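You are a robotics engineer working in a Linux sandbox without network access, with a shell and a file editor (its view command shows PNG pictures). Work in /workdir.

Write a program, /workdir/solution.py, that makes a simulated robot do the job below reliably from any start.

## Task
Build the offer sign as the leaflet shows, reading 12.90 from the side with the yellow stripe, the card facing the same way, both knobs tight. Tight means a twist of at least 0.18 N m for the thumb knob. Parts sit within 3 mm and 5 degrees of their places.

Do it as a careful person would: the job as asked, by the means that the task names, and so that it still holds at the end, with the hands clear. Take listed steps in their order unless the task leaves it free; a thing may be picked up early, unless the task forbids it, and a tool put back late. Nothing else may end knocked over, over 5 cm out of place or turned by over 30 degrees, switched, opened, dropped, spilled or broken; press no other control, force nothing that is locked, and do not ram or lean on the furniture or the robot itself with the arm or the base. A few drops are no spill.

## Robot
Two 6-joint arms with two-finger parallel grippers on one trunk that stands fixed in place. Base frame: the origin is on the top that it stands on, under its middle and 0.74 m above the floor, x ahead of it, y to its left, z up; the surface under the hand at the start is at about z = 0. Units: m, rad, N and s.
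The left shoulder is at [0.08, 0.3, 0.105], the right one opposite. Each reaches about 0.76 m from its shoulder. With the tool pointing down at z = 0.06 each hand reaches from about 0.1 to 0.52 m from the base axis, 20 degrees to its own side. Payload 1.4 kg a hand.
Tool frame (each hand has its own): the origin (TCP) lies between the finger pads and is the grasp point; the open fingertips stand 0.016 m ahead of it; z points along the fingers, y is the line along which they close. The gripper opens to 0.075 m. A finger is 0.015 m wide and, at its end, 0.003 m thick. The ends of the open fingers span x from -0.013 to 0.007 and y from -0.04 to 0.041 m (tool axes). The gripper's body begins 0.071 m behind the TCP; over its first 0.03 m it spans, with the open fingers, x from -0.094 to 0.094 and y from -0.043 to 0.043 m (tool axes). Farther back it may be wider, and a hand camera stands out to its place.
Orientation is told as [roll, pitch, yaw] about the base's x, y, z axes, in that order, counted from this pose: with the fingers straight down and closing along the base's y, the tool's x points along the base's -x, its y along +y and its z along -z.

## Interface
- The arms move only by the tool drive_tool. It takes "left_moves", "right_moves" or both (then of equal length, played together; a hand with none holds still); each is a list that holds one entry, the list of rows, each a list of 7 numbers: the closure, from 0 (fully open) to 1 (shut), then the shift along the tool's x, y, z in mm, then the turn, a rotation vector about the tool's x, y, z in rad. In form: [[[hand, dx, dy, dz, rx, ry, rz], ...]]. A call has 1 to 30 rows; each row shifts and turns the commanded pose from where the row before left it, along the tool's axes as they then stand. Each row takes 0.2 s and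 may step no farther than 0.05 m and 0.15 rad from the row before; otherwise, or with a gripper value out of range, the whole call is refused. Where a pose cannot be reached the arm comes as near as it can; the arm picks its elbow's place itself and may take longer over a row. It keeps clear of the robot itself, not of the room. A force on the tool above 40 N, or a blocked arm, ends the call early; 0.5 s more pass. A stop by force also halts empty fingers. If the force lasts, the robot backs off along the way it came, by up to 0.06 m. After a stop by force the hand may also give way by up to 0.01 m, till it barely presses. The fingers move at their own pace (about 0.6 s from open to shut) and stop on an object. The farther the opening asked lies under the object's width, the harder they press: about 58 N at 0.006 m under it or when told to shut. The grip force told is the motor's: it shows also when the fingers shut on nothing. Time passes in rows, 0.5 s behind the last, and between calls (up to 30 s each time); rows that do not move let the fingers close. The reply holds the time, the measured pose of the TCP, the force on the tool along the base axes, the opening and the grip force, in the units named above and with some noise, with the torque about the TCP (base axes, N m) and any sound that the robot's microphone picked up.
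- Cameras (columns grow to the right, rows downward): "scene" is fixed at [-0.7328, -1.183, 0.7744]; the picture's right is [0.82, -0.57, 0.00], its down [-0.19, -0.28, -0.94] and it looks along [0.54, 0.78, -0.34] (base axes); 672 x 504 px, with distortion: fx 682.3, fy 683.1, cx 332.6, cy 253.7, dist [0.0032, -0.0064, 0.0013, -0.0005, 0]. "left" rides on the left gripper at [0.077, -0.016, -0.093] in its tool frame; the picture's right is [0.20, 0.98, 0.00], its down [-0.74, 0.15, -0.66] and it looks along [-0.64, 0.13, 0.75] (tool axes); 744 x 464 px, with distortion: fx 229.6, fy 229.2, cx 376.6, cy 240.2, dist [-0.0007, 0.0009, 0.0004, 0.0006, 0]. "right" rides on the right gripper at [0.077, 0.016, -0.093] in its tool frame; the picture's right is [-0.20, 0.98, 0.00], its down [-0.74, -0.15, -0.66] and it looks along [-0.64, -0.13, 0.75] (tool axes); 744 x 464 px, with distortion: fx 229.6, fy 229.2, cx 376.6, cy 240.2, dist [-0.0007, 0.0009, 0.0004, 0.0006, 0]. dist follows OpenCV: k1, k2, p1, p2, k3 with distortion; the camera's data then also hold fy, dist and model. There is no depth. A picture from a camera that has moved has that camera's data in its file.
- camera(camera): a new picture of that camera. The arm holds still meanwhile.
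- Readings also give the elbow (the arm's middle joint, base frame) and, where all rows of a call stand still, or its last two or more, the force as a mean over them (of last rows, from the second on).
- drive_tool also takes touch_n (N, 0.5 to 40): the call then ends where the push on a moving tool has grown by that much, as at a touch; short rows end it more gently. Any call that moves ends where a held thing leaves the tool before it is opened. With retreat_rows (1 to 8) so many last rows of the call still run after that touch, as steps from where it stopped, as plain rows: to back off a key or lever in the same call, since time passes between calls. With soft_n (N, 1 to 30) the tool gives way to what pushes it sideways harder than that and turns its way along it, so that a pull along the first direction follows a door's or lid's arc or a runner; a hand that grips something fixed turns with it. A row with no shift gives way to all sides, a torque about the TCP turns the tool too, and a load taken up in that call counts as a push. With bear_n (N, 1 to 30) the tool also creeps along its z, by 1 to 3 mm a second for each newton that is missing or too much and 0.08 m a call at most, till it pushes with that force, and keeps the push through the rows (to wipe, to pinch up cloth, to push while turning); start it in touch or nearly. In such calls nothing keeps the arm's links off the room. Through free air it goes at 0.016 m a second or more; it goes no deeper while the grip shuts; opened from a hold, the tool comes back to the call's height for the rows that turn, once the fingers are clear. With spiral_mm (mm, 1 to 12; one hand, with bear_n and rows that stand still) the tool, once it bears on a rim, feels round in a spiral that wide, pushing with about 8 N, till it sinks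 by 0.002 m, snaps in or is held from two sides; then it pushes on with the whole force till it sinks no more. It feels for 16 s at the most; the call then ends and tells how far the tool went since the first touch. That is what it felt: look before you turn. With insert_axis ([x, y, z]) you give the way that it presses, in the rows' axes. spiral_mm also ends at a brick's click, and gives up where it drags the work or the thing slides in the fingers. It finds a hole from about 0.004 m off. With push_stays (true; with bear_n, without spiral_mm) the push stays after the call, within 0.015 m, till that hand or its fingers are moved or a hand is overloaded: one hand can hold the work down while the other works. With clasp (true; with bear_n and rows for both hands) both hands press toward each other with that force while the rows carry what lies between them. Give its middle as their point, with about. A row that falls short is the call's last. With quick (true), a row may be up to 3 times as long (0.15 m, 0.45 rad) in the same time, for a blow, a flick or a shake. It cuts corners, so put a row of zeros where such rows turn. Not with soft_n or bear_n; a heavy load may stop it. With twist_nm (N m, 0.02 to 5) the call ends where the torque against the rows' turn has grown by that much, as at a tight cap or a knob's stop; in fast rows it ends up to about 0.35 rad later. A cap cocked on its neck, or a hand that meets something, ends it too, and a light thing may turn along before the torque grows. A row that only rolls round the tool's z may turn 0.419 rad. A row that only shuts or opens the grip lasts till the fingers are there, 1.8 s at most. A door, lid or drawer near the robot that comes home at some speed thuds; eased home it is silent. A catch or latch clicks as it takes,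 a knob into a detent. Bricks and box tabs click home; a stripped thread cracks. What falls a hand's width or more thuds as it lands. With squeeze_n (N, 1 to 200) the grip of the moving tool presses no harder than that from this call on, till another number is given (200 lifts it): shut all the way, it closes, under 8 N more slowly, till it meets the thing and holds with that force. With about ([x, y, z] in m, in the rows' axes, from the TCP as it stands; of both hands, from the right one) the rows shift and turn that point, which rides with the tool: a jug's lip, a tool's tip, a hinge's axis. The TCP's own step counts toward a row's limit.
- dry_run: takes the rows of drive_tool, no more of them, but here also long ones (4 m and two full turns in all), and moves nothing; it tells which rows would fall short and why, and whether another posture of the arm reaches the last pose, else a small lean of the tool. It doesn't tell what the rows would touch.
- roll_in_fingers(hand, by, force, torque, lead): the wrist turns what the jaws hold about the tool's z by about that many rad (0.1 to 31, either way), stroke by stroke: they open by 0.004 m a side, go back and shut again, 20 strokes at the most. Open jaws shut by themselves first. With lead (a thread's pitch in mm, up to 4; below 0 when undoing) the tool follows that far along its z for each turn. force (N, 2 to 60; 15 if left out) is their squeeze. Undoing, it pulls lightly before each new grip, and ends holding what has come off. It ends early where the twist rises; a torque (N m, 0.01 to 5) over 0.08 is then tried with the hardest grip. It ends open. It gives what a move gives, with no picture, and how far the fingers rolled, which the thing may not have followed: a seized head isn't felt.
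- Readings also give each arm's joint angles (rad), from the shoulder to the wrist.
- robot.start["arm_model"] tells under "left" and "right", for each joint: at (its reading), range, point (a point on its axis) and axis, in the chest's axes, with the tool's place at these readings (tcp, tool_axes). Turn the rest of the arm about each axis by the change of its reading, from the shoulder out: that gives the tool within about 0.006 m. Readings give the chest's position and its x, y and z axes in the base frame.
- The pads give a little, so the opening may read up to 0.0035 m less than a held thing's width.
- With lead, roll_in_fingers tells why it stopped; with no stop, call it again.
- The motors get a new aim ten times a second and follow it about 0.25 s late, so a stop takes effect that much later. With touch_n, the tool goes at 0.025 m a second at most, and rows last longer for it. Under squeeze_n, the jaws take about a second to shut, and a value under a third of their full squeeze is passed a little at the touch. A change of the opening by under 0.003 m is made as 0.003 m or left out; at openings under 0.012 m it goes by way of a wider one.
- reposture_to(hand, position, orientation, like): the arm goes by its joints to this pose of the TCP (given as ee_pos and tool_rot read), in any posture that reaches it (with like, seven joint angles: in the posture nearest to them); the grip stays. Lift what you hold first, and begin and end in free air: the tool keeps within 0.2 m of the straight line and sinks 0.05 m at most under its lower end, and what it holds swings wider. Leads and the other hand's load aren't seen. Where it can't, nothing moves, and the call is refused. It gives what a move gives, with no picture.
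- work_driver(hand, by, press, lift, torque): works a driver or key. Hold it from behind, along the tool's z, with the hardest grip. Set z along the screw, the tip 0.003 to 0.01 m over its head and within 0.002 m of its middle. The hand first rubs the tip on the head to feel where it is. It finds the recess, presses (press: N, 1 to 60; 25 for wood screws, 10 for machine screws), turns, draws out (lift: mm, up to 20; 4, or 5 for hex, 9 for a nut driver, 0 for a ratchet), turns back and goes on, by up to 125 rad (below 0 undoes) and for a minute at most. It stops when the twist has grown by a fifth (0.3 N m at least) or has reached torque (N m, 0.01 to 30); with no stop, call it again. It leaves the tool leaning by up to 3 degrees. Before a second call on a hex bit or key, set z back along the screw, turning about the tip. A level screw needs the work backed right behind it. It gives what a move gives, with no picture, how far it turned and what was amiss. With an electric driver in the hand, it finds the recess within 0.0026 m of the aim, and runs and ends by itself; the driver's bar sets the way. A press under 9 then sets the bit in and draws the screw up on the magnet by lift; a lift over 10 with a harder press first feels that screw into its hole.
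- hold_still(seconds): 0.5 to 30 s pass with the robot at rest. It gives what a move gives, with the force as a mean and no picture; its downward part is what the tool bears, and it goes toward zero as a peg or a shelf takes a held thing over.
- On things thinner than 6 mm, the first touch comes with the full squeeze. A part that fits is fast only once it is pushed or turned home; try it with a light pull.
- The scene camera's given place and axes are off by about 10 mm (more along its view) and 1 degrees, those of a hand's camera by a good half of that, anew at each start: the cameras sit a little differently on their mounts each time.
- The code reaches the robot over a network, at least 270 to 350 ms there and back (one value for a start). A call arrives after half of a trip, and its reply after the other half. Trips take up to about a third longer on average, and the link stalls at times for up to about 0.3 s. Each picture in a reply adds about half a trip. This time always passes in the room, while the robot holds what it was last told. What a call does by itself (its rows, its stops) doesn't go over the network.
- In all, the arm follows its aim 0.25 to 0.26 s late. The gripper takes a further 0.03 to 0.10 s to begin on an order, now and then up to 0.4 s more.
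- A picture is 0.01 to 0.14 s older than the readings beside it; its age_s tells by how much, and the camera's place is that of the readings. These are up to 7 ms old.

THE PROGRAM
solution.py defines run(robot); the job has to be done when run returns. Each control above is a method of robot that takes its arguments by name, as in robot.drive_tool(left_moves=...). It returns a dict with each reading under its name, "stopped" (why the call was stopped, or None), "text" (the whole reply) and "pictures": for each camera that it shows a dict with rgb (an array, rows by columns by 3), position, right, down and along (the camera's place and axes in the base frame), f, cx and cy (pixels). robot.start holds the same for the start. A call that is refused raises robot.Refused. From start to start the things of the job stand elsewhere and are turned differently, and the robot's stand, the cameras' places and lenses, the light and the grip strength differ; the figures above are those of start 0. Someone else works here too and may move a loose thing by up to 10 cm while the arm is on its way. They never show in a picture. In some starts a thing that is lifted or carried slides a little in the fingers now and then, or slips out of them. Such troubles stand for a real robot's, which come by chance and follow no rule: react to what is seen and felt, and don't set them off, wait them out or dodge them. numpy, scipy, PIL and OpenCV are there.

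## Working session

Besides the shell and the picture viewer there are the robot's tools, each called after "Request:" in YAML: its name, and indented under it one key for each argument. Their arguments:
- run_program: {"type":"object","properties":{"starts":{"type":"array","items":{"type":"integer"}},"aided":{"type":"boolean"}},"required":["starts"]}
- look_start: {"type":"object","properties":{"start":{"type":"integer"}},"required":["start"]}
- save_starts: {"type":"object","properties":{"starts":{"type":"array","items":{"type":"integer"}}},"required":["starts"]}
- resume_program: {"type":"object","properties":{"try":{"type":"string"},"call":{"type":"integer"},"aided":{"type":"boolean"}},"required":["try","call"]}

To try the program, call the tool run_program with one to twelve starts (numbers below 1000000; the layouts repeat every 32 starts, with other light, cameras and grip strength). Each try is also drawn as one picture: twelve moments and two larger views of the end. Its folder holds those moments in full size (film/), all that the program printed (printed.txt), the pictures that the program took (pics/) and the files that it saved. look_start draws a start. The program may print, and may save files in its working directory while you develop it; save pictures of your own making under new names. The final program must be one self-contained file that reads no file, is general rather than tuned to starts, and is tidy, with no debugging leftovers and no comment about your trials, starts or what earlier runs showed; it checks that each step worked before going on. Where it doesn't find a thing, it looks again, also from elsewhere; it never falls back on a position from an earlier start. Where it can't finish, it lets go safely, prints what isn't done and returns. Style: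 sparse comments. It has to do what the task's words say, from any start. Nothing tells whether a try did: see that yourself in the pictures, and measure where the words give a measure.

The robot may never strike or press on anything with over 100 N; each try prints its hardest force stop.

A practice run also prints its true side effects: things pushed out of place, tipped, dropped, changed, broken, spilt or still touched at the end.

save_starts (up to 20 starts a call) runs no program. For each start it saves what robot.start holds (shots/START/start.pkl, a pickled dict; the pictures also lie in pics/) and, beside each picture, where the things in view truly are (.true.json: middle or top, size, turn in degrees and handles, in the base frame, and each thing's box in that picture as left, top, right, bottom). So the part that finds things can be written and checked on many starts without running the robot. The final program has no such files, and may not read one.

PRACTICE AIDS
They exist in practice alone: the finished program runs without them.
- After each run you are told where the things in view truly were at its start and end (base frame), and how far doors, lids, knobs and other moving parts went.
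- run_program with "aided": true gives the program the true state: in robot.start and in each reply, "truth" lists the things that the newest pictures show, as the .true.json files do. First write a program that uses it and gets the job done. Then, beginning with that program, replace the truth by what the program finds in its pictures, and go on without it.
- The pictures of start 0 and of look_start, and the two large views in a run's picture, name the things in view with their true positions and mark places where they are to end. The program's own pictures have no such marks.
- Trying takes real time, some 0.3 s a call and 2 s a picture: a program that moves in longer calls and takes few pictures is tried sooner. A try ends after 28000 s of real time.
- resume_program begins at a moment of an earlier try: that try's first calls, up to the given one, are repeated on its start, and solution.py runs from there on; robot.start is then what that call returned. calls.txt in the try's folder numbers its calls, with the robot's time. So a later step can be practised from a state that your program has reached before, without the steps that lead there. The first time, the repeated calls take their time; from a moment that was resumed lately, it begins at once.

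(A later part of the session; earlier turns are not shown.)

```bash
cd /workdir && cut -c1-170 runs/025_start1/log.txt | tail -130; cat runs/025_start1/printed.txt | cut -c1-250
```

```text
 694 both [0.8868 0.8659] top rail bel [0.9, -0.3, 168.2] tilt [-0.0, 0.4] yaw -0.1 err [0.9, 0.7, 0.2] -0.1 t0
===== the knobs call 694 cpu 100 clock 1460.4
 694 plan [0.2087 1.     1.     0.    ] knob bel [-363.4, -96.6, 9.9] tilt [1.1, -0.3] yaw -18.7 err [-1.4, -0.6, -0.1] 3.3 t0
 700 check [0.7391 0.7391] knob bel [-363.4, -96.6, 9.9] tilt [1.1, -0.3] yaw -18.9 err [-1.4, -0.6, -0.1] 3.1 t0
 702 check [0.8077 0.8077] knob bel [-363.5, -96.6, 9.9] tilt [1.1, -0.2] yaw -18.5 err [-1.5, -0.6, -0.1] 3.5 t0
 704 at 0.78 knob bel [-363.4, -96.6, 9.9] tilt [1.0, -0.2] yaw -16.7 err [-1.4, -0.6, -0.1] 5.3 t0
 708 gap 0.0262
 710 lifted 0.8333 knob bel [-365.6, -94.8, 39.3] tilt [19.2, -9.8] yaw -16.3 err [-0.6, 0.2, 1.3] 5.7 t1
 712 watch 2.6293
 716 both [0.6452 0.8276] knob bel [-102.6, -0.9, 223.6] tilt [18.3, -11.4] yaw -0.0 err [1.4, 1.1, 1.6] 5.0 t1
 719 both [0.5938 0.8214] knob bel [-102.9, 2.6, 202.5] tilt [-5.6, 9.7] yaw 0.6 err [-0.9, 1.6, 1.5] 5.6 t1
 727 both [0.6364 0.7241] knob bel [-98.5, -0.6, 201.7] tilt [6.3, 0.5] yaw 0.0 err [0.5, 0.4, 0.7] 5.0 t1
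 731 both [0.6471 0.7931] knob bel [-100.0, -0.3, 201.8] tilt [9.0, -1.3] yaw 0.1 err [1.0, 0.7, 0.8] 5.1 t1
 732 down 0.000 0.0059 knob bel [-97.4, -1.4, 194.9] tilt [-20.1, -9.9] yaw -0.4 err [1.6, 0.6, 0.9] 5.6 t3
 733  wiggled 0.0059 knob bel [-97.6, -0.3, 194.9] tilt [-15.7, 3.9] yaw -0.2 err [1.4, 0.7, 0.9] 4.8 t2
 734  wiggled 0.0061 knob bel [-97.9, 0.1, 195.1] tilt [-16.5, 6.6] yaw 0.0 err [0.1, 1.1, 1.1] 5.0 t2
 735  wiggled 0.0057 knob bel [-96.6, -0.7, 194.7] tilt [-19.6, -1.9] yaw -0.3 err [0.4, 1.3, 0.7] 4.7 t3
 735 trouble: the knob does not go in None knob bel [-96.6, -0.7, 194.7] tilt [-19.6, -1.9] yaw -0.3 err [0.4, 1.3, 0.7] 4.7 t3
 738 both [0.6061 0.7931] knob bel [-96.3, -0.9, 200.3] tilt [-28.1, -0.3] yaw -0.1 err [0.7, 1.1, 1.3] 5.9 t3
 741 watch 2.8627
 745 both [0.6875 0.8214] knob bel [-99.3, -3.7, 228.8] tilt [-5.2, 8.0] yaw 0.1 err [0.7, 1.3, 1.8] 5.1 t2
 748 both [0.6053 0.8571] knob bel [-99.2, -2.5, 201.9] tilt [-12.5, 10.0] yaw -0.3 err [0.8, 0.5, 0.9] 5.7 t1
 756 both [0.5405 0.7931] knob bel [-100.4, 1.5, 200.7] tilt [1.1, 4.6] yaw 0.1 err [1.6, 0.5, 1.7] 6.1 t1
 763 both [0.5526 0.8276] knob bel [-100.3, 0.3, 201.4] tilt [-15.4, 0.9] yaw 0.4 err [0.7, 1.3, 1.4] 6.4 t1
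 764 down 0.000 0.0018 knob bel [-98.3, 0.4, 190.8] tilt [-9.2, 5.7] yaw -0.1 err [1.7, 0.4, 0.8] 5.9 t0
 768 both [0.68   0.8077] knob bel [-100.4, 0.2, 190.4] tilt [-5.4, 4.9] yaw 0.0 err [-0.4, 0.2, 0.4] 6.0 t0
 768 stroke left [-6.1    -8.4    -0.5646] knob bel [-100.4, 0.2, 190.4] tilt [-5.4, 4.9] yaw 0.0 err [-0.4, 0.2, 0.4] 6.0 t0
 774 check [0.5405] knob bel [-100.4, 0.2, 190.4] tilt [-0.1, 0.0] yaw 100.4 err [-0.4, 0.2, 0.4] 16.4 t0
 776 check [0.5714] knob bel [-100.1, 0.1, 190.5] tilt [-1.1, -0.3] yaw 100.4 err [-0.1, 0.1, 0.5] 16.4 t0
 783 idle 0.05
 785 turn 0.0 0.6667 knob bel [-99.8, -0.0, 190.8] tilt [-3.1, 3.7] yaw 100.4 err [0.2, -0.0, 0.8] 16.4 t0
 790 turn 0.4 0.6944 knob bel [-99.6, -0.6, 190.6] tilt [-3.9, 6.4] yaw 100.4 err [0.4, -0.6, 0.6] -32.6 t0
 795 turn 0.7 0.7042 knob bel [-99.5, -1.0, 190.3] tilt [-4.6, 8.6] yaw 100.4 err [0.5, -1.0, 1.3] 8.4 t0
 801 turn 1.1 0.6944 knob bel [-99.5, -1.4, 190.0] tilt [-5.5, 10.4] yaw 100.5 err [0.5, -1.4, 1.0] -40.5 t0
 806 turn 1.5 0.7361 knob bel [-99.1, -1.3, 190.0] tilt [-6.5, 12.0] yaw 100.5 err [0.9, -1.3, 1.0] -0.5 t0
 811 turn 1.8 0.6901 knob bel [-99.4, -1.7, 189.5] tilt [-6.7, 13.0] yaw 100.5 err [0.6, -1.7, 1.5] 40.5 t0
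 818 turn 2.2 0.6111 knob bel [-99.4, -1.7, 189.1] tilt [-6.7, 13.9] yaw 100.5 err [0.6, -1.7, 1.1] -7.5 t0
 824 turn 2.6 0.7222 knob bel [-99.2, -1.8, 188.8] tilt [-6.7, 14.8] yaw 100.5 err [0.8, -1.8, 1.8] 33.5 t0
 831 turn 2.9 0.6389 knob bel [-99.3, -1.8, 188.5] tilt [-6.7, 15.3] yaw 100.6 err [0.7, -1.8, 1.5] -15.4 t0
 838 turn 3.3 0.7083 knob bel [-98.8, -2.4, 188.2] tilt [-7.2, 16.0] yaw 100.6 err [1.2, -2.4, 1.2] 25.6 t0
 844 turn 3.7 0.6667 knob bel [-99.1, -2.2, 187.9] tilt [-7.2, 16.3] yaw 100.6 err [0.9, -2.2, 1.9] -23.4 t0
 849 turn 4.0 0.6479 knob bel [-99.3, -2.3, 187.6] tilt [-7.1, 16.7] yaw 100.6 err [0.7, -2.3, 1.6] 17.6 t0
 853 twist 0.05
 854 twist 0.04
 855 twist 0.06
 856 twist 0.01
 860 turn 4.4 0.6389 knob bel [-99.2, -2.0, 187.0] tilt [-7.5, 16.9] yaw 100.7 err [0.8, -2.0, 1.0] -32.3 t0
 863 twist 0.02
 864 twist 0.05
 865 twist 0.04
 866 twist 0.05
 870 turn 4.8 0.6111 knob bel [-99.3, -2.3, 186.8] tilt [-7.5, 17.3] yaw 100.7 err [0.7, -2.3, 1.8] 9.7 t0
 872 twist 0.02
 873 twist 0.05
 874 twist 0.05
 875 twist 0.02
 879 turn 5.1 0.6857 knob bel [-99.1, -2.4, 186.4] tilt [-7.5, 17.5] yaw 100.7 err [0.9, -2.4, 1.4] -38.3 t0
 882 twist 0.02
 883 twist 0.05
 884 twist 0.03
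 885 twist 0.04
 889 turn 5.5 0.6528 knob bel [-98.9, -2.6, 186.2] tilt [-7.3, 17.8] yaw 100.7 err [1.1, -2.6, 1.2] 1.7 t0
 893 twist 0.01
 894 twist 0.04
 895 twist 0.04
 896 twist -0.01
 900 turn 5.9 0.6667 knob bel [-99.2, -3.0, 185.9] tilt [-7.2, 17.9] yaw 100.7 err [0.8, -3.0, 1.9] 42.7 t0
 903 twist 0.02
 904 twist -0.01
 905 twist 0.03
 906 twist 0.04
 910 turn 6.2 0.6806 knob bel [-99.0, -3.0, 185.8] tilt [-7.3, 18.1] yaw 100.7 err [1.0, -3.0, 1.8] 21.7 t0
 914 twist 0.19
 915 twist 0.22
 916 twist 0.22
 917 twist 0.28
 918 twist 0.2
 919 twist 0.23
 920 twist 0.29
 921 twist 0.33
 924 turned 0.5833 knob bel [-99.9, -2.8, 185.7] tilt [-7.2, 18.0] yaw 100.7 err [0.1, -2.8, 1.7] 32.7 t0
 924 plan [0.4679 1.     1.     0.    ] knob bel [-127.2, -167.8, 10.0] tilt [2.1, -7.0] yaw 165.7 err [-0.2, -0.8, -0.0] 44.7 t0
 928 check [0.561 0.561] knob bel [-127.2, -167.8, 10.0] tilt [3.0, -7.1] yaw 165.7 err [-0.2, -0.8, -0.0] 44.7 t0
 930 check [0.6078 0.6078] knob bel [-127.2, -167.9, 10.0] tilt [3.2, -6.6] yaw 165.9 err [-0.2, -0.9, -0.0] 44.9 t0
 932 at 0.7288 knob bel [-127.2, -167.9, 10.0] tilt [3.5, -6.0] yaw 166.3 err [-0.2, -0.9, 0.0] -44.7 t0
 935 gap 0.0269
 937 lifted 0.6 knob bel [-124.9, -170.3, 41.4] tilt [-10.8, 3.5] yaw 166.0 err [2.1, -2.3, -0.6] 45.0 t1
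 939 watch 2.9948
 943 both [0.4615 0.6042] knob bel [100.2, -3.0, 234.4] tilt [-14.7, 1.3] yaw -150.5 err [3.2, 1.0, -0.6] -44.5 t1
 946 both [0.5278 0.7778] knob bel [91.6, -4.4, 197.7] tilt [-116.3, -50.1] yaw -150.0 err [-4.4, -2.4, 3.7] -44.0 t1
 954 both [0.7429 0.641 ] knob bel [107.2, 1.9, 193.6] tilt [126.3, 60.7] yaw -149.9 err [1.2, -0.1, -0.4] -44.9 t8
 962 both [0.5278 0.8056] knob bel [93.3, -0.0, 203.7] tilt [-145.4, -56.8] yaw -149.2 err [-5.7, -3.0, 3.7] -44.2 t1
 962 trouble: out of the left arm's reach None knob bel [93.3, -0.0, 203.7] tilt [-145.4, -56.8] yaw -149.2 err [-5.7, -3.0, 3.7] -44.2 t1
 964 both [0.6552 0.7632] knob bel [94.2, 0.7, 203.3] tilt [-133.0, -64.0] yaw -149.3 err [-4.8, -2.3, 3.3] -44.3 t1
 969 over 0.6596 knob bel [-14.6, -93.4, 57.4] tilt [-6.5, 4.3] yaw 177.4 err [-5.6, 0.6, 4.4] -44.6 t9
 974 check [0.5714 0.5714] knob bel [-11.3, -94.4, 10.0] tilt [0.6, -0.5] yaw 177.6 err [-0.3, -0.4, -0.0] 44.6 t0
 974 plan [ 0.1321 -1.      1.      0.    ] knob bel [-11.3, -94.4, 10.0] tilt [0.6, -0.5] yaw 177.6 err [-0.3, -0.4, -0.0] 44.6 t0
 982 check [0.641 0.641] knob bel [-10.8, -94.2, 9.9] tilt [0.5, -0.7] yaw 177.4 err [0.2, -0.2, -0.1] 44.4 t0
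 984 check [0.5106 0.5106] knob bel [-10.8, -94.2, 9.9] tilt [0.5, -0.6] yaw 177.4 err [0.2, -0.2, -0.1] 44.4 t0
 986 at 0.5862 knob bel [-10.8, -94.1, 9.9] tilt [0.3, -1.1] yaw 178.0 err [0.2, -0.1, -0.1] -45.0 t0
 990 gap 0.0269
 992 lifted 0.6383 knob bel [-11.3, -92.6, 32.8] tilt [-41.9, 7.1] yaw 178.6 err [-2.3, 1.4, -1.2] -44.4 t1
 994 watch 2.5356
 998 both [0.75 0.75] knob bel [97.5, 2.9, 223.1] tilt [119.4, -131.1] yaw 150.4 err [-3.5, 4.9, -2.9] -44.6 t2
1001 both [0.4483 0.6875] knob bel [101.8, -0.6, 202.6] tilt [1.1, 3.9] yaw 149.6 err [-2.2, 4.4, -4.4] -44.4 t9
1009 both [0.3871 0.6875] knob bel [102.0, 0.9, 201.3] tilt [-7.6, -1.0] yaw 149.9 err [-3.0, 3.9, -3.7] 44.9 t8
1015 both [0.4194 0.6596] knob bel [99.8, -0.3, 201.2] tilt [-3.3, 2.6] yaw 150.0 err [-2.2, 3.7, -3.8] -45.0 t8
1016 down 0.000 0.0023 knob bel [99.5, 0.1, 191.3] tilt [9.4, -15.5] yaw 150.0 err [-2.5, 4.1, -3.7] 45.0 t7
1020 both [0.5111 0.2642] knob bel [100.0, 0.0, 189.0] tilt [0.0, 0.0] yaw 150.0
1020 stroke right [-4.6    -6.7    -0.4794] knob bel [100.0, 0.0, 189.0] tilt [0.0, 0.0] yaw 150.0
1026 check [0.2143] knob bel [100.0, 0.0, 189.0] tilt [0.0, 0.0] yaw -173.7
1028 check [0.1429] knob bel [100.0, 0.0, 189.0] tilt [0.0, 0.0] yaw -173.7
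1035 idle 0.045
1037 turn 0.0 0.2143 knob bel [100.0, 0.0, 189.0] tilt [0.0, 0.0] yaw -173.7
1041 trouble: the knob is not where it was None knob bel [100.0, 0.0, 189.0] tilt [0.0, 0.0] yaw -173.7
1061 guess 0.2525
1080 guess 0.2419
1099 guess 0.2349
1139 guess 0.2247
Traceback (most recent call last):
  File "solution.py", line 2665, in drive_steps
    step();dump(job,'s%d.pkl'%k,None if k==0 else 3)
    ~~~~^^
  File "solution.py", line 2504, in fit_pair
    self.install(thing, seats_at(self.base, x))
    ~~~~~~~~~~~~^^^^^^^^^^^^^^^^^^^^^^^^^^^^^^^
  File "solution.py", line 2451, in install
    raise Failure(f"the {thing.name} is nowhere to be seen")
<run_path>.Failure: the knob is nowhere to be seen

BAD []
ODD 245 ["right hand out of reach, approached as far as the arm can: row 11 (row 11: the arm can't take that pose from this posture; short by 0.013 m and 0.105 rad)"]
REFUSED drive_tool row 1 steps farther than a row can; nothing moved
ODD 1017 ['heard: thud']
FAILED in the knobs Failure('the knob is nowhere to be seen')
cpu 146 calls 1139 rss 370
```

```bash
cd /workdir && df -h . | tail -1; du -sh runs; for s in 4 6 7 1 10 14 15 17; do echo "## $s"; grep -h "trouble\|found\|guess" runs/025_start$s/log.txt | sed 's/ tilt .*err/ err/' | cut -c1-130 | head -24; grep -h thud runs/025_start$s/printed.txt; done
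```

```text
/dev/vda        252G  5.5G   76G   7% /
3.7G	runs
## 4
 140 guess 0.0
 140 found None top rail bel [-269.1, 295.6, 6.1] err [-1.1, 1.6, 0.1] 0.0 t0
 168 guess 0.1909
 168 found None top rail bel [-233.4, 211.5, 6.0] err [-0.4, 0.5, -0.0] 0.3 t0
 270 trouble: the post does not go in None post bel [100.2, 0.9, 102.6] err [0.2, 1.9, 3.6] -0.5 t0
 455 trouble: the tile 2 does not go in None tile 2 bel [-35.4, 4.2, 80.2] err [0.6, -1.8, 1.2] 0.0 t2
 499 trouble: the tile 2 does not go in None tile 2 bel [-32.9, 0.8, 77.9] err [2.1, 0.8, 1.9] -0.2 t1
1068 trouble: the knob is not where it was None knob bel [100.0, 0.0, 189.0] tilt [0.0, 0.0] yaw -180.0
1068 trouble: the knob is not where it was None knob bel [100.0, 0.0, 189.0] tilt [0.0, 0.0] yaw -180.0
1090 guess 0.3736
1103 guess 0.3268
1125 guess 0.3086
1157 guess 0.3286
ODD 1065 ['heard: thud']
## 6
 149 guess 0.0
 149 found None knob bel [-192.8, 294.7, 10.0] err [-0.5, 0.5, -2.0] 7.3 t43
 197 trouble: the post is not where it was None post bel [-17.8, 160.0, 90.8] err [-1.5, -0.5, -0.2] -1.0 t0
 218 guess 0.832
 218 found None post bel [-15.7, 161.5, 91.1] err [0.6, 1.0, 0.1] -0.2 t0
 669 trouble: the card rail does not go in None card rail bel [-2.5, -1.9, 192.8] err [2.4, 1.6, -1.2] -1.7 t1
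 770 trouble: the card does not go in None card bel [2.2, -2.5, 139.5] err [1.5, -1.8, -0.5] -0.2 t1
 816 trouble: the card does not go in None card bel [-2.5, 0.1, 143.4] err [1.1, 0.8, 0.4] -0.5 t1
 852 trouble: the top rail is not where it was None top rail bel [-337.7, 178.3, 5.4] tilt [-0.1, 2.1] yaw 0.4
 869 guess 0.0
 869 found None top rail bel [-287.2, 157.6, 6.0] err [-0.8, 1.3, -0.0] 0.5 t0
 898 guess 0.3578
 898 found None top rail bel [-194.6, 121.6, 6.0] err [-0.2, 0.7, -0.0] 0.2 t0
 968 trouble: the knob is not where it was None knob bel [-193.3, 294.2, 10.3] err [-0.9, -0.0, -1.7] 9.0 t43
 985 guess 0.2
 985 found None knob bel [-193.3, 294.4, 10.0] err [-0.9, 0.3, -2.0] -37.7 t43
 999 trouble: out of the left arm's reach None knob bel [-192.2, 292.0, 24.9] err [-0.6, -0.0, -0.1] -36.8 t41
1045 trouble: the knob is not where it was None knob bel [-100.0, 0.0, 189.0] tilt [0.0, 0.0] yaw -60.0
1045 trouble: the knob is not where it was None knob bel [-100.0, 0.0, 189.0] tilt [0.0, 0.0] yaw -60.0
1068 guess 0.2849
1085 guess 0.2858
1104 guess 0.2465
1133 guess 0.2621
ODD 1042 ['heard: thud']
ODD 1043 ['heard: thud, thud']
## 7
 156 guess 0.2417
 156 found None top rail bel [-145.0, 209.4, 6.0] err [-1.0, 0.4, -0.0] -0.1 t0
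 965 trouble: the knob is not where it was None knob bel [100.0, -0.0, 189.0] tilt [0.0, 0.0] yaw 0.0
 965 trouble: the knob is not where it was None knob bel [100.0, -0.0, 189.0] tilt [0.0, 0.0] yaw 0.0
 985 guess 0.3744
 985 found None knob bel [82.9, -144.4, 10.0] err [0.9, 1.6, -4.0] 37.4 t90
1004 trouble: the knob is not where it was None knob bel [83.5, -143.9, 10.0] err [1.5, 2.1, -4.0] 37.3 t90
1027 guess 0.1798
1027 found None knob bel [82.7, -143.7, 9.9] err [0.7, 2.3, -4.1] 30.3 t90
ODD 962 ['heard: thud']
## 1
 735 trouble: the knob does not go in None knob bel [-96.6, -0.7, 194.7] err [0.4, 1.3, 0.7] 4.7 t3
 962 trouble: out of the left arm's reach None knob bel [93.3, -0.0, 203.7] err [-5.7, -3.0, 3.7] -44.2 t1
1041 trouble: the knob is not where it was None knob bel [100.0, 0.0, 189.0] tilt [0.0, 0.0] yaw -173.7
1061 guess 0.2525
1080 guess 0.2419
1099 guess 0.2349
1139 guess 0.2247
ODD 1017 ['heard: thud']
## 10
 655 trouble: the knob is not where it was None knob bel [-100.0, -0.0, 189.0] tilt [0.0, 0.0] yaw 60.0
 655 trouble: the knob is not where it was None knob bel [-100.0, -0.0, 189.0] tilt [0.0, 0.0] yaw 60.0
 674 guess 0.238
 674 found None knob bel [-241.5, -110.4, 10.0] tilt [-0.2, 0.0] yaw -23.5
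 679 trouble: the knob is not where it was None knob bel [-241.5, -110.5, 10.0] tilt [-0.2, 0.0] yaw -23.5
 700 guess 0.2398
 700 found None knob bel [-244.1, -110.7, 10.0] tilt [0.0, 0.2] yaw -116.6
 733 trouble: the knob does not go in None knob bel [-98.0, -0.2, 193.7] err [-11.0, 0.8, 1.7] 2.0 t171
 777 trouble: the knob does not go in None knob bel [-99.2, 0.3, 193.7] err [1.8, 1.3, -0.3] 3.2 t170
 811 trouble: the knob is not where it was None knob bel [-100.0, -0.0, 189.0] tilt [0.0, 0.0] yaw -60.0
 811 trouble: the knob is not where it was None knob bel [-100.0, -0.0, 189.0] tilt [0.0, 0.0] yaw -60.0
 830 guess 0.197
 842 guess 0.1909
 864 guess 0.1331
 902 guess 0.1515
ODD 652 ['heard: thud']
ODD 809 ['heard: thud']
## 14
 522 trouble: the tile 1 is not where it was None tile 1 bel [-67.6, -6.1, 77.7] tilt [-71.1, -11.8] yaw -0.4
 536 guess 0.4615
 536 found None tile 1 bel [7.7, -164.3, 7.0] err [0.7, -0.3, 0.0] -0.3 t90
## 15
 283 trouble: out of the right arm's reach None tile . bel [228.0, -185.8, 51.1] err [0.0, -0.8, 0.1] 0.3 t1
 410 trouble: out of the right arm's reach None tile 9 bel [31.9, -0.9, 132.0] err [4.9, -1.9, 7.0] 3.1 t2
 584 trouble: the tile 1 is not where it was None tile 1 bel [-57.4, -3.0, 69.2] err [-30.4, -2.0, -3.8] -0.5 t0
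 602 guess 0.4576
 602 found None tile 1 bel [-128.9, 95.6, 7.0] err [1.1, 0.6, 0.0] 0.8 t90
 720 trouble: out of the right arm's reach None tile 1 bel [-70.5, 1.1, 141.6] err [4.5, -1.9, 3.6] 0.1 t3
 922 trouble: the card does not go in None card bel [1.2, 0.7, 142.7] err [-0.8, -0.3, 6.7] 0.4 t0
 950 trouble: the card does not go in None card bel [1.4, -0.2, 141.2] err [0.4, -1.2, 5.2] 0.1 t0
 997 trouble: the card does not go in None card bel [2.5, 1.9, 150.3] err [-0.5, -0.1, 5.3] -0.3 t1
1021 trouble: the card does not go in None card bel [1.3, 0.8, 141.6] err [-0.7, -0.2, 5.6] 0.4 t1
1096 trouble: the card does not go in None card bel [1.2, 0.3, 155.4] err [-9.8, -0.7, 13.4] 1.7 t3
## 17
 675 trouble: the knob is not where it was None knob bel [-100.0, -0.0, 189.0] tilt [0.0, 0.0] yaw -90.0
 675 trouble: the knob is not where it was None knob bel [-100.0, -0.0, 189.0] tilt [0.0, 0.0] yaw -90.0
 693 guess 0.2449
 710 guess 0.2983
 730 guess 0.3085
 730 found None knob bel [-303.6, -183.2, 10.0] err [-1.6, 1.8, -4.0] 0.8 t90
 749 trouble: the knob is not where it was None knob bel [-303.6, -183.2, 10.0] err [-3.6, 1.8, -4.0] 0.8 t90
 772 guess 0.3321
 772 found None knob bel [-300.8, -184.7, 10.1] err [-0.8, 0.3, -3.9] 25.4 t90
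 790 trouble: the knob is not where it was None knob bel [-300.8, -184.8, 10.1] err [-0.8, 0.2, -3.9] 25.4 t90
 809 guess 0.3504
 809 found None knob bel [-301.2, -184.7, 10.0] err [-1.2, 0.3, -4.0] -0.1 t90
 828 trouble: the knob is not where it was None knob bel [-301.2, -184.7, 10.0] err [-1.2, 1.3, -4.0] 10.9 t90
 848 guess 0.2442
 848 found None knob bel [-300.1, -185.7, 10.0] err [-0.1, 0.3, -4.0] -15.0 t90
 867 trouble: the knob is not where it was None knob bel [-300.1, -185.7, 10.0] err [-0.1, 0.3, -4.0] -12.0 t90
 885 guess 0.2685
 899 guess 0.253
 899 found None knob bel [-301.2, -183.1, 10.0] err [-1.2, 2.9, -4.0] 36.3 t90
 918 trouble: the knob is not where it was None knob bel [-301.2, -183.2, 10.0] err [-1.2, 2.8, -4.0] 36.3 t90
 935 guess 0.3581
 935 found None knob bel [-299.6, -184.4, 10.0] err [0.4, 1.6, -4.0] 20.9 t90
 954 trouble: the knob is not where it was None knob bel [-299.6, -184.4, 10.0] err [0.4, 1.6, -4.0] 20.9 t90
 977 guess 0.3546
ODD 672 ['heard: thud']
```

```bash
cd /workdir && cat dev/x1.py; cat > /tmp/e.py <<'E'
import sys;sys.path.insert(0,'/workdir/tools')
from ed import *
sub('c_','KNOB = (Shape','TILE_WIDTHS','''KNOB = (Shape((28, 28, 20), DARK).box((23, 23, 14), (0, 0, 6), edges=False, solid=False)
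        .ring(12.5, 20, EZ).rod(13.8, 6.5, 18).ring(13.5, 6, -EZ).rod(7.5, 0, 6).ring(7.2, 0, -EZ))
for size, z in (((18, 18, 13), 6.5), ((25, 9, 13), 6.5), ((9, 25, 13), 6.5), ((10, 10, 6.5), 0)):
    KNOB.box(size, (0, 0, z), edges=False, painted=False)
''')
E
python /tmp/e.py; cat > dev/x2.py <<'E'
from off import *
d='025_start1';job=restore(f'/workdir/runs/{d}/s7.pkl');names=pic_names(d)
ims=[]
for c in (730,731,945,946,1000,1001,1014,1015):
    p=load_pic(job,d,names[c],0.027)
    arm=job.arms[0] if c<990 else job.arms[1]
    pt=apply(job.base.T,[-.1 if c<900 else .1,0,.2-.018])
    ims.append(lines(p,[],8,pt,50 if p.arm is not arm else 100)if p.arm is not arm else lines(p,[],4,pt,100))
sheet(ims,4)
E
export OMP_NUM_THREADS=1; python dev/x2.py
```

```text
from off import *
ims=[]
for d,c,P,E in(('025_start10',633,(-99.1,1,201.5),(5.9,5,-4.5)),('025_start17',656,(-101,-1.2,200.9),(6,4.8,-4.1)),('025_start6',1039,(-100.7,.2,201.5),(-2.5,3.8,-3.5))):
    j=restore(f'runs/{d}/s7.pkl');p=load_pic(j,d,pic_names(d)[c],0.075);j.take_in(p,[j.base,*j.rails,j.card,*j.tiles])
    T=j.base.T@frame(np.array(P)*MM-0.018*EZ);print(r1(apply(inv(T),pos(p.pose()))))
    ims.append(lines(p,[(KNOB,T)],5,pos(T),100));ims.append(draw(p,[(KNOB,T)])[:464,120:620]);ims[-1]=np.vstack([ims[-1],np.zeros((36,500,3),np.uint8)])
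sheet(ims[::2]+ims[1::2],3)
```

View /workdir/view/a.png

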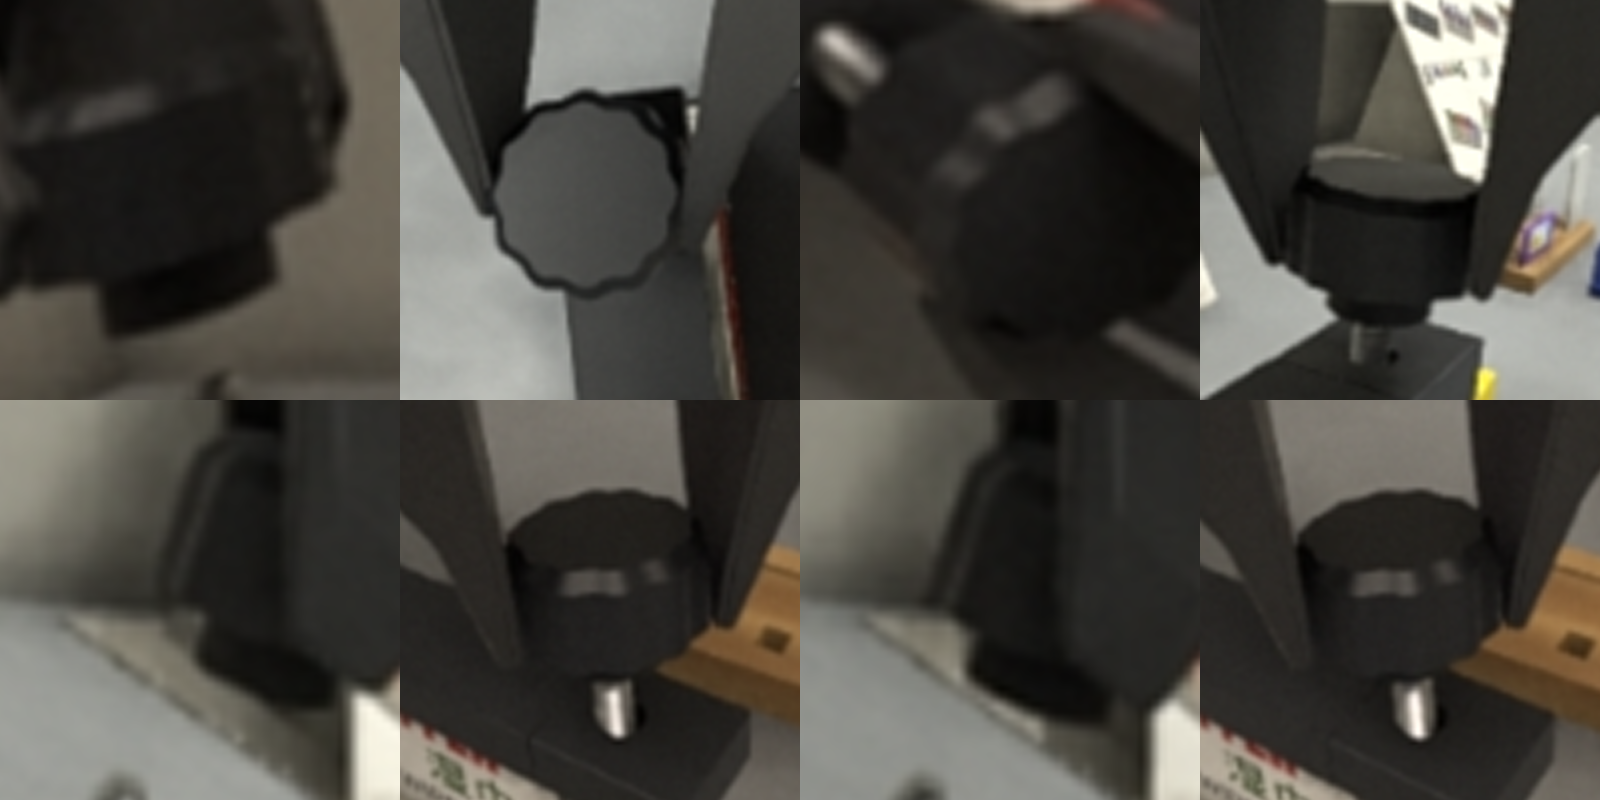

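```bash
cd /workdir && awk '$1>=170 && $1<=260' runs/025_start6/log.txt | cut -c1-150; echo; awk '$1>=860 && $1<=960' runs/025_start15/log.txt | cut -c1-150; cat runs/025_start{7,15,17}/printed.txt | grep ODD | cut -c1-260
```

```text
 170 both [0.7778 0.7458] post bel [-99.4, -0.4, 153.2] tilt [-1.8, 29.5] yaw 0.5 err [-0.4, 1.0, 1.2] 0.5 t1
 173 both [0.7903 0.8136] post bel [-100.0, 1.2, 129.3] tilt [1.5, 17.3] yaw -0.2 err [0.4, 2.6, 0.3] -0.2 t1
 174 down 0.015 0.0002 post bel [-99.6, 0.3, 114.2] tilt [0.6, 1.3] yaw 0.1 err [0.1, 2.5, 1.2] 0.1 t1
 175 down 0.000 0.0012 post bel [-100.3, 0.6, 100.2] tilt [-1.3, 6.0] yaw -0.1 err [0.1, 2.0, 1.2] -0.1 t1
 179 both [0.9589 0.8488] post bel [-100.1, 0.5, 100.1] tilt [1.3, -5.6] yaw -0.2 err [0.4, 0.5, 1.1] -0.2 t0
 179 plan [0.364 1.    1.    0.   ] post bel [-17.7, 160.1, 90.7] tilt [1.9, 1.2] yaw -22.0 err [0.7, 1.7, -0.3] 0.0 t0
 187 check [ 0.6977 -1.      0.9333] post bel [-17.8, 160.1, 90.8] tilt [1.8, 1.2] yaw -22.0 err [0.6, 1.7, -0.2] 0.0 t0
 189 check [0.7959 1.     0.8627] post bel [-17.8, 160.0, 90.8] tilt [2.0, 1.4] yaw -22.0 err [0.6, 1.6, -0.2] 0.0 t0
 191 at 0.3542 post bel [-17.8, 160.0, 90.8] tilt [2.0, 1.4] yaw -22.0 err [11.2, 26.4, -1.2] 0.0 t18
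 195 gap 0.0
 197 trouble: the post is not where it was None post bel [-17.8, 160.0, 90.8] tilt [2.0, 1.4] yaw -22.0 err [-1.5, -0.5, -0.2] -1.0 t0
 218 guess 0.832
 218 found None post bel [-15.7, 161.5, 91.1] tilt [0.2, -1.7] yaw -21.2 err [0.6, 1.0, 0.1] -0.2 t0
 218 plan [0.3654 1.     1.     0.    ] post bel [-15.7, 161.5, 91.1] tilt [0.2, -1.7] yaw -21.2 err [0.6, 1.0, 0.1] -0.2 t0
 222 check [0.8152 1.     0.9211] post bel [-15.7, 161.5, 91.0] tilt [0.1, -1.7] yaw -21.3 err [0.6, 1.0, -0.0] -0.3 t0
 224 check [0.837  1.     0.9024] post bel [-15.7, 161.6, 91.0] tilt [-0.2, -1.5] yaw -21.2 err [0.6, 1.0, 0.0] -0.2 t0
 226 at 0.9067 post bel [-15.7, 161.6, 91.0] tilt [-0.4, -1.2] yaw -21.2 err [0.6, 1.1, 0.0] -0.2 t0
 227 gap 0.0113
 229 lifted 0.8852 post bel [-15.1, 160.3, 113.9] tilt [-0.7, 5.3] yaw -21.0 err [-0.3, 1.2, -0.1] -0.0 t1
 231 watch 1.8395
 236 both [0.8675 0.8525] post bel [100.4, 0.4, 153.9] tilt [-2.0, -0.3] yaw -0.1 err [0.7, -0.3, 0.9] -0.1 t1
 239 both [0.7805 0.8361] post bel [99.8, 0.2, 127.2] tilt [2.7, 9.2] yaw 0.1 err [0.1, 0.9, 1.2] 0.1 t1
 247 both [0.9146 0.7705] post bel [99.9, 0.1, 128.7] tilt [1.8, 2.1] yaw 0.2 err [0.9, 0.1, 0.7] 0.2 t1
 248 down 0.015 0.0001 post bel [101.0, 0.1, 114.1] tilt [0.3, -2.1] yaw -0.5 err [0.6, 0.1, 1.1] -0.5 t0
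 249 down 0.000 0.0016 post bel [100.4, 1.5, 100.6] tilt [3.5, 1.7] yaw -0.1 err [0.7, 0.8, 1.6] -0.1 t1
 253 both [0.8421 0.809 ] post bel [100.5, 0.1, 99.4] tilt [2.8, -0.7] yaw -0.1 err [0.1, 0.1, 0.4] -0.1 t0
 253 plan [1.8445 1.     1.     0.01  ] tile rail bel [-295.2, -65.2, 7.1] tilt [1.0, 0.2] yaw -109.9 err [-0.3, 0.5, 0.1] 0.1 t0

 862 both [0.7922 0.6267] card rail bel [-4.6, 0.2, 200.2] tilt [-18.0, -5.5] yaw 179.4 err [1.4, -0.8, 2.2] 0.4 t1
 870 both [0.6883 0.6   ] card rail bel [-0.2, 0.6, 200.4] tilt [0.7, 1.2] yaw 179.7 err [1.8, -0.4, 1.4] -0.3 t0
 874 both [0.7792 0.6   ] card rail bel [0.0, 0.6, 201.2] tilt [-5.0, -4.6] yaw 179.6 err [1.0, 0.6, 1.2] -0.4 t0
 877 down 0.083 0.0002 card rail bel [0.1, -0.2, 187.2] tilt [-2.9, -0.5] yaw -180.0 err [2.1, 0.8, 1.2] 0.0 t0
 878 down 0.061 0.0007 card rail bel [-0.4, 0.5, 165.7] tilt [-1.5, -6.4] yaw 180.0 err [1.6, 0.5, 0.7] -0.0 t1
 879 down 0.036 0.0002 card rail bel [1.2, -0.2, 140.2] tilt [-1.9, -0.9] yaw 179.9 err [2.2, 0.8, 1.2] -0.1 t0
 880 down 0.011 0.0003 card rail bel [0.3, 0.7, 115.3] tilt [-2.5, -3.6] yaw -180.0 err [1.3, 0.7, 1.3] 0.0 t0
 881 down 0.000 0.0019 card rail bel [1.3, 0.1, 105.9] tilt [-7.4, -7.3] yaw 179.9 err [2.3, 0.1, 1.9] -0.1 t1
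 885 both [0.     0.6176] card rail bel [-0.0, 0.8, 104.3] tilt [-1.4, 0.0] yaw 179.9 err [-0.0, 0.8, 0.3] -0.1 t0
 885 plan [0.1832 1.     1.     0.    ] card bel [-14.7, 185.1, 43.0] tilt [-2.1, 0.8] yaw -1.9 err [-0.7, 0.1, 0.0] 0.1 t0
 891 check [0.8482 0.8919 0.9062] card bel [-14.7, 185.1, 43.0] tilt [-2.0, 0.8] yaw -1.9 err [-0.7, 0.1, 0.0] 0.1 t0
 893 check [0.9375 0.9286 0.9143] card bel [-14.7, 185.1, 43.0] tilt [-2.1, 0.9] yaw -1.9 err [-0.7, 0.1, 0.0] 0.1 t0
 895 at 0.8837 card bel [-14.8, 185.1, 43.0] tilt [-2.0, 1.0] yaw -1.9 err [-0.8, 0.1, 0.0] 0.1 t0
 899 gap 0.0034
 901 lifted 0.7288 card bel [-15.1, 186.6, 66.6] tilt [2.4, 3.5] yaw -2.0 err [-1.1, 0.6, -0.4] 0.0 t1
 903 watch 2.0363
 907 both [0.7909 0.68  ] card bel [-0.1, 1.4, 156.3] tilt [-8.7, -5.5] yaw -0.1 err [-1.1, 0.4, 5.3] -0.1 t1
 910 both [0.8796 0.6562] card bel [0.7, -0.9, 151.9] tilt [5.0, 17.2] yaw 0.1 err [-0.3, 0.1, 5.9] 0.1 t1
 918 both [0.9074 0.9412] card bel [-0.5, -0.0, 150.4] tilt [0.2, 0.7] yaw 0.2 err [-0.5, -1.0, 6.4] -0.8 t0
 919 down 0.000 0.006 card bel [0.1, -0.1, 142.6] tilt [-3.6, -12.7] yaw 0.4 err [0.1, -0.1, 6.6] 0.4 t1
 920  wiggled 0.0055 card bel [0.3, -1.1, 142.1] tilt [-3.2, 0.6] yaw 0.3 err [-0.7, -0.1, 6.1] 0.3 t0
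 921  wiggled 0.0057 card bel [2.1, 0.2, 142.4] tilt [-5.8, -9.5] yaw 0.3 err [0.1, 0.2, 6.4] 0.3 t1
 922  wiggled 0.0061 card bel [1.2, 0.7, 142.7] tilt [-9.5, 9.9] yaw 0.4 err [-0.8, -0.3, 6.7] 0.4 t0
 922 trouble: the card does not go in None card bel [1.2, 0.7, 142.7] tilt [-9.5, 9.9] yaw 0.4 err [-0.8, -0.3, 6.7] 0.4 t0
 925 both [0.8241 0.8788] card bel [1.3, 1.6, 152.3] tilt [-0.0, -11.3] yaw 0.3 err [-0.7, -0.4, 6.3] -0.7 t0
 928 watch 2.0191
 932 both [0.5926 0.    ] card bel [2.3, 1.0, 150.2] tilt [-4.8, 0.9] yaw -0.1 err [-0.7, 0.0, 6.2] -0.1 t1
 935 both [0.6111 0.9091] card bel [-0.1, 0.4, 151.8] tilt [9.4, -0.1] yaw 0.4 err [-1.1, 0.4, 5.8] -0.6 t1
 943 both [0.8598 0.    ] card bel [-0.1, 0.8, 149.4] tilt [3.2, 3.8] yaw 0.1 err [-1.1, -0.2, 6.4] 0.1 t1
 946 both [0.6542 0.    ] card bel [0.4, 0.2, 150.4] tilt [4.2, 5.2] yaw 0.2 err [-0.6, 0.2, 5.4] -0.8 t1
 947 down 0.000 0.0043 card bel [0.6, 0.1, 141.0] tilt [2.3, -11.4] yaw 0.1 err [-0.4, 0.1, 5.0] 0.1 t0
 948  wiggled 0.0038 card bel [0.8, 0.4, 140.5] tilt [-0.1, -2.6] yaw 0.3 err [-0.2, -0.6, 4.5] 0.3 t0
 949  wiggled 0.0045 card bel [0.7, 1.0, 141.2] tilt [-2.9, 1.8] yaw 0.5 err [-0.3, 0.0, 5.2] 0.5 t1
 950  wiggled 0.0045 card bel [1.4, -0.2, 141.2] tilt [-4.0, -2.1] yaw 0.1 err [0.4, -1.2, 5.2] 0.1 t0
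 950 trouble: the card does not go in None card bel [1.4, -0.2, 141.2] tilt [-4.0, -2.1] yaw 0.1 err [0.4, -1.2, 5.2] 0.1 t0
 953 both [0.7222 0.9375] card bel [0.4, 0.4, 152.0] tilt [0.3, -0.3] yaw -0.1 err [-0.6, -0.6, 6.0] -1.1 t0
 956 watch 2.032
 960 both [0.5794 0.9394] card bel [-0.4, 0.8, 151.4] tilt [3.6, 1.6] yaw 0.4 err [-1.4, -0.2, 5.4] -0.6 t0
ODD 962 ['heard: thud']
ODD 990 ["left hand out of reach, approached as far as the arm can: row 2 (row 2: the arm would meet the robot's body; short by 0.003 m and 0.0 rad)"]
ODD 993 ["left hand out of reach, approached as far as the arm can: row 1 (row 1: the arm would meet the robot's body; short by 0.003 m and 0.017 rad)"]
ODD 996 ["left hand out of reach, approached as far as the arm can: row 1 (row 1: the arm would meet the robot's body; short by 0.031 m and 0.017 rad)"]
ODD 998 ["left hand out of reach, approached as far as the arm can: row 1 (row 1: the arm would meet the robot's body; short by 0.031 m and 0.017 rad)"]
ODD 1000 ["left hand out of reach, approached as far as the arm can: row 1 (row 1: the arm would meet the robot's body; short by 0.032 m and 0.017 rad)"]
ODD 122 ["right hand out of reach, approached as far as the arm can: row 4 (row 4: the arm would meet the robot's body; short by 0.008 m and 0.035 rad)"]
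ODD 272 ["right hand out of reach, approached as far as the arm can: row 16 (row 16: the arm would meet the robot's body; short by 0.004 m and 0.0 rad)"]
ODD 275 ["right hand out of reach, approached as far as the arm can: row 1 (row 1: the arm would meet the robot's body; short by 0.025 m and 0.017 rad)"]
ODD 277 ["right hand out of reach, approached as far as the arm can: row 1 (row 1: the arm would meet the robot's body; short by 0.027 m and 0.017 rad)"]
ODD 279 ["right hand out of reach, approached as far as the arm can: row 1 (row 1: the arm would meet the robot's body; short by 0.027 m and 0.017 rad)"]
ODD 672 ['heard: thud']
ODD 718 ['right hand out of reach, approached as far as the arm can: row 21 (row 21: the arm would meet the other arm; short by 0.016 m and 0.052 rad)']
ODD 738 ["left hand out of reach, approached as far as the arm can: row 5 (row 5: the arm would meet the robot's body; short by 0.003 m and 0.0 rad)"]
ODD 741 ["left hand out of reach, approached as far as the arm can: row 1 (row 1: the arm would meet the robot's body; short by 0.03 m and 0.035 rad)"]
ODD 743 ["left hand out of reach, approached as far as the arm can: row 1 (row 1: the arm would meet the robot's body; short by 0.028 m and 0.035 rad)"]
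ODD 745 ["left hand out of reach, approached as far as the arm can: row 1 (row 1: the arm would meet the robot's body; short by 0.03 m and 0.052 rad)"]
ODD 779 ["left hand out of reach, approached as far as the arm can: row 3 (row 3: the arm would meet the robot's body; short by 0.003 m and 0.0 rad)"]
ODD 782 ["left hand out of reach, approached as far as the arm can: row 1 (row 1: the arm would meet the robot's body; short by 0.038 m and 0.035 rad)"]
ODD 784 ["left hand out of reach, approached as far as the arm can: row 1 (row 1: the arm would meet the robot's body; short by 0.039 m and 0.035 rad)"]
ODD 786 ["left hand out of reach, approached as far as the arm can: row 1 (row 1: the arm would meet the robot's body; short by 0.04 m and 0.052 rad)"]
ODD 817 ["left hand out of reach, approached as far as the arm can: row 5 (row 5: the arm would meet the robot's body; short by 0.004 m and 0.0 rad)"]
ODD 820 ["left hand out of reach, approached as far as the arm can: row 1 (row 1: the arm would meet the robot's body; short by 0.026 m and 0.017 rad)"]
ODD 822 ["left hand out of reach, approached as far as the arm can: row 1 (row 1: the arm would meet the robot's body; short by 0.027 m and 0.035 rad)"]
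ODD 824 ["left hand out of reach, approached as far as the arm can: row 1 (row 1: the arm would meet the robot's body; short by 0.026 m and 0.035 rad)"]
ODD 856 ["left hand out of reach, approached as far as the arm can: row 4 (row 4: the arm would meet the robot's body; short by 0.004 m and 0.0 rad)"]
ODD 859 ["left hand out of reach, approached as far as the arm can: row 1 (row 1: the arm would meet the robot's body; short by 0.029 m and 0.017 rad)"]
ODD 861 ["left hand out of reach, approached as far as the arm can: row 1 (row 1: the arm would meet the robot's body; short by 0.029 m and 0.035 rad)"]
ODD 863 ["left hand out of reach, approached as far as the arm can: row 1 (row 1: the arm would meet the robot's body; short by 0.029 m and 0.035 rad)"]
ODD 904 ["left hand out of reach, approached as far as the arm can: row 6 (row 6: the arm would meet the robot's body; short by 0.004 m and 0.017 rad)"]
ODD 907 ["left hand out of reach, approached as far as the arm can: row 5 (row 5: the arm would meet the robot's body; short by 0.004 m and 0.0 rad)"]
ODD 910 ["left hand out of reach, approached as far as the arm can: row 1 (row 1: the arm would meet the robot's body; short by 0.03 m and 0.035 rad)"]
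ODD 912 ["left hand out of reach, approached as far as the arm can: row 1 (row 1: the arm would meet the robot's body; short by 0.032 m and 0.035 rad)"]
ODD 914 ["left hand out of reach, approached as far as the arm can: row 1 (row 1: the arm would meet the robot's body; short by 0.033 m and 0.052 rad)"]
ODD 943 ["left hand out of reach, approached as far as the arm can: row 3 (row 3: the arm would meet the robot's body; short by 0.003 m and 0.0 rad)"]
ODD 946 ["left hand out of reach, approached as far as the arm can: row 1 (row 1: the arm would meet the robot's body; short by 0.03 m and 0.017 rad)"]
ODD 948 ["left hand out of reach, approached as far as the arm can: row 1 (row 1: the arm would meet the robot's body; short by 0.029 m and 0.017 rad)"]
ODD 950 ["left hand out of reach, approached as far as the arm can: row 1 (row 1: the arm would meet the robot's body; short by 0.029 m and 0.035 rad)"]
```

```bash
cd /workdir && cat > dev/x2.py <<'E'
from off import *
ims=[raw('025_start6',c) for c in (187,189,191)]+[raw('025_start15',c) for c in (901,906,907,917,918)]
sheet(ims,2)
E
export OMP_NUM_THREADS=1; python dev/x2.py; sed -n 183,198p runs/025_start6/calls.txt | cut -c1-200
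```

```text
183 466.0 s reposture_to
184 467.9 s drive_tool
185 469.2 s reposture_to
186 474.8 s drive_tool
187 475.1 s camera
188 477.3 s drive_tool
189 477.6 s camera
190 482.9 s drive_tool
191 483.2 s camera
192 485.0 s drive_tool
193 486.4 s drive_tool
194 487.9 s drive_tool
195 490.5 s drive_tool
196 492.3 s drive_tool
197 497.8 s drive_tool
198 501.4 s drive_tool
```

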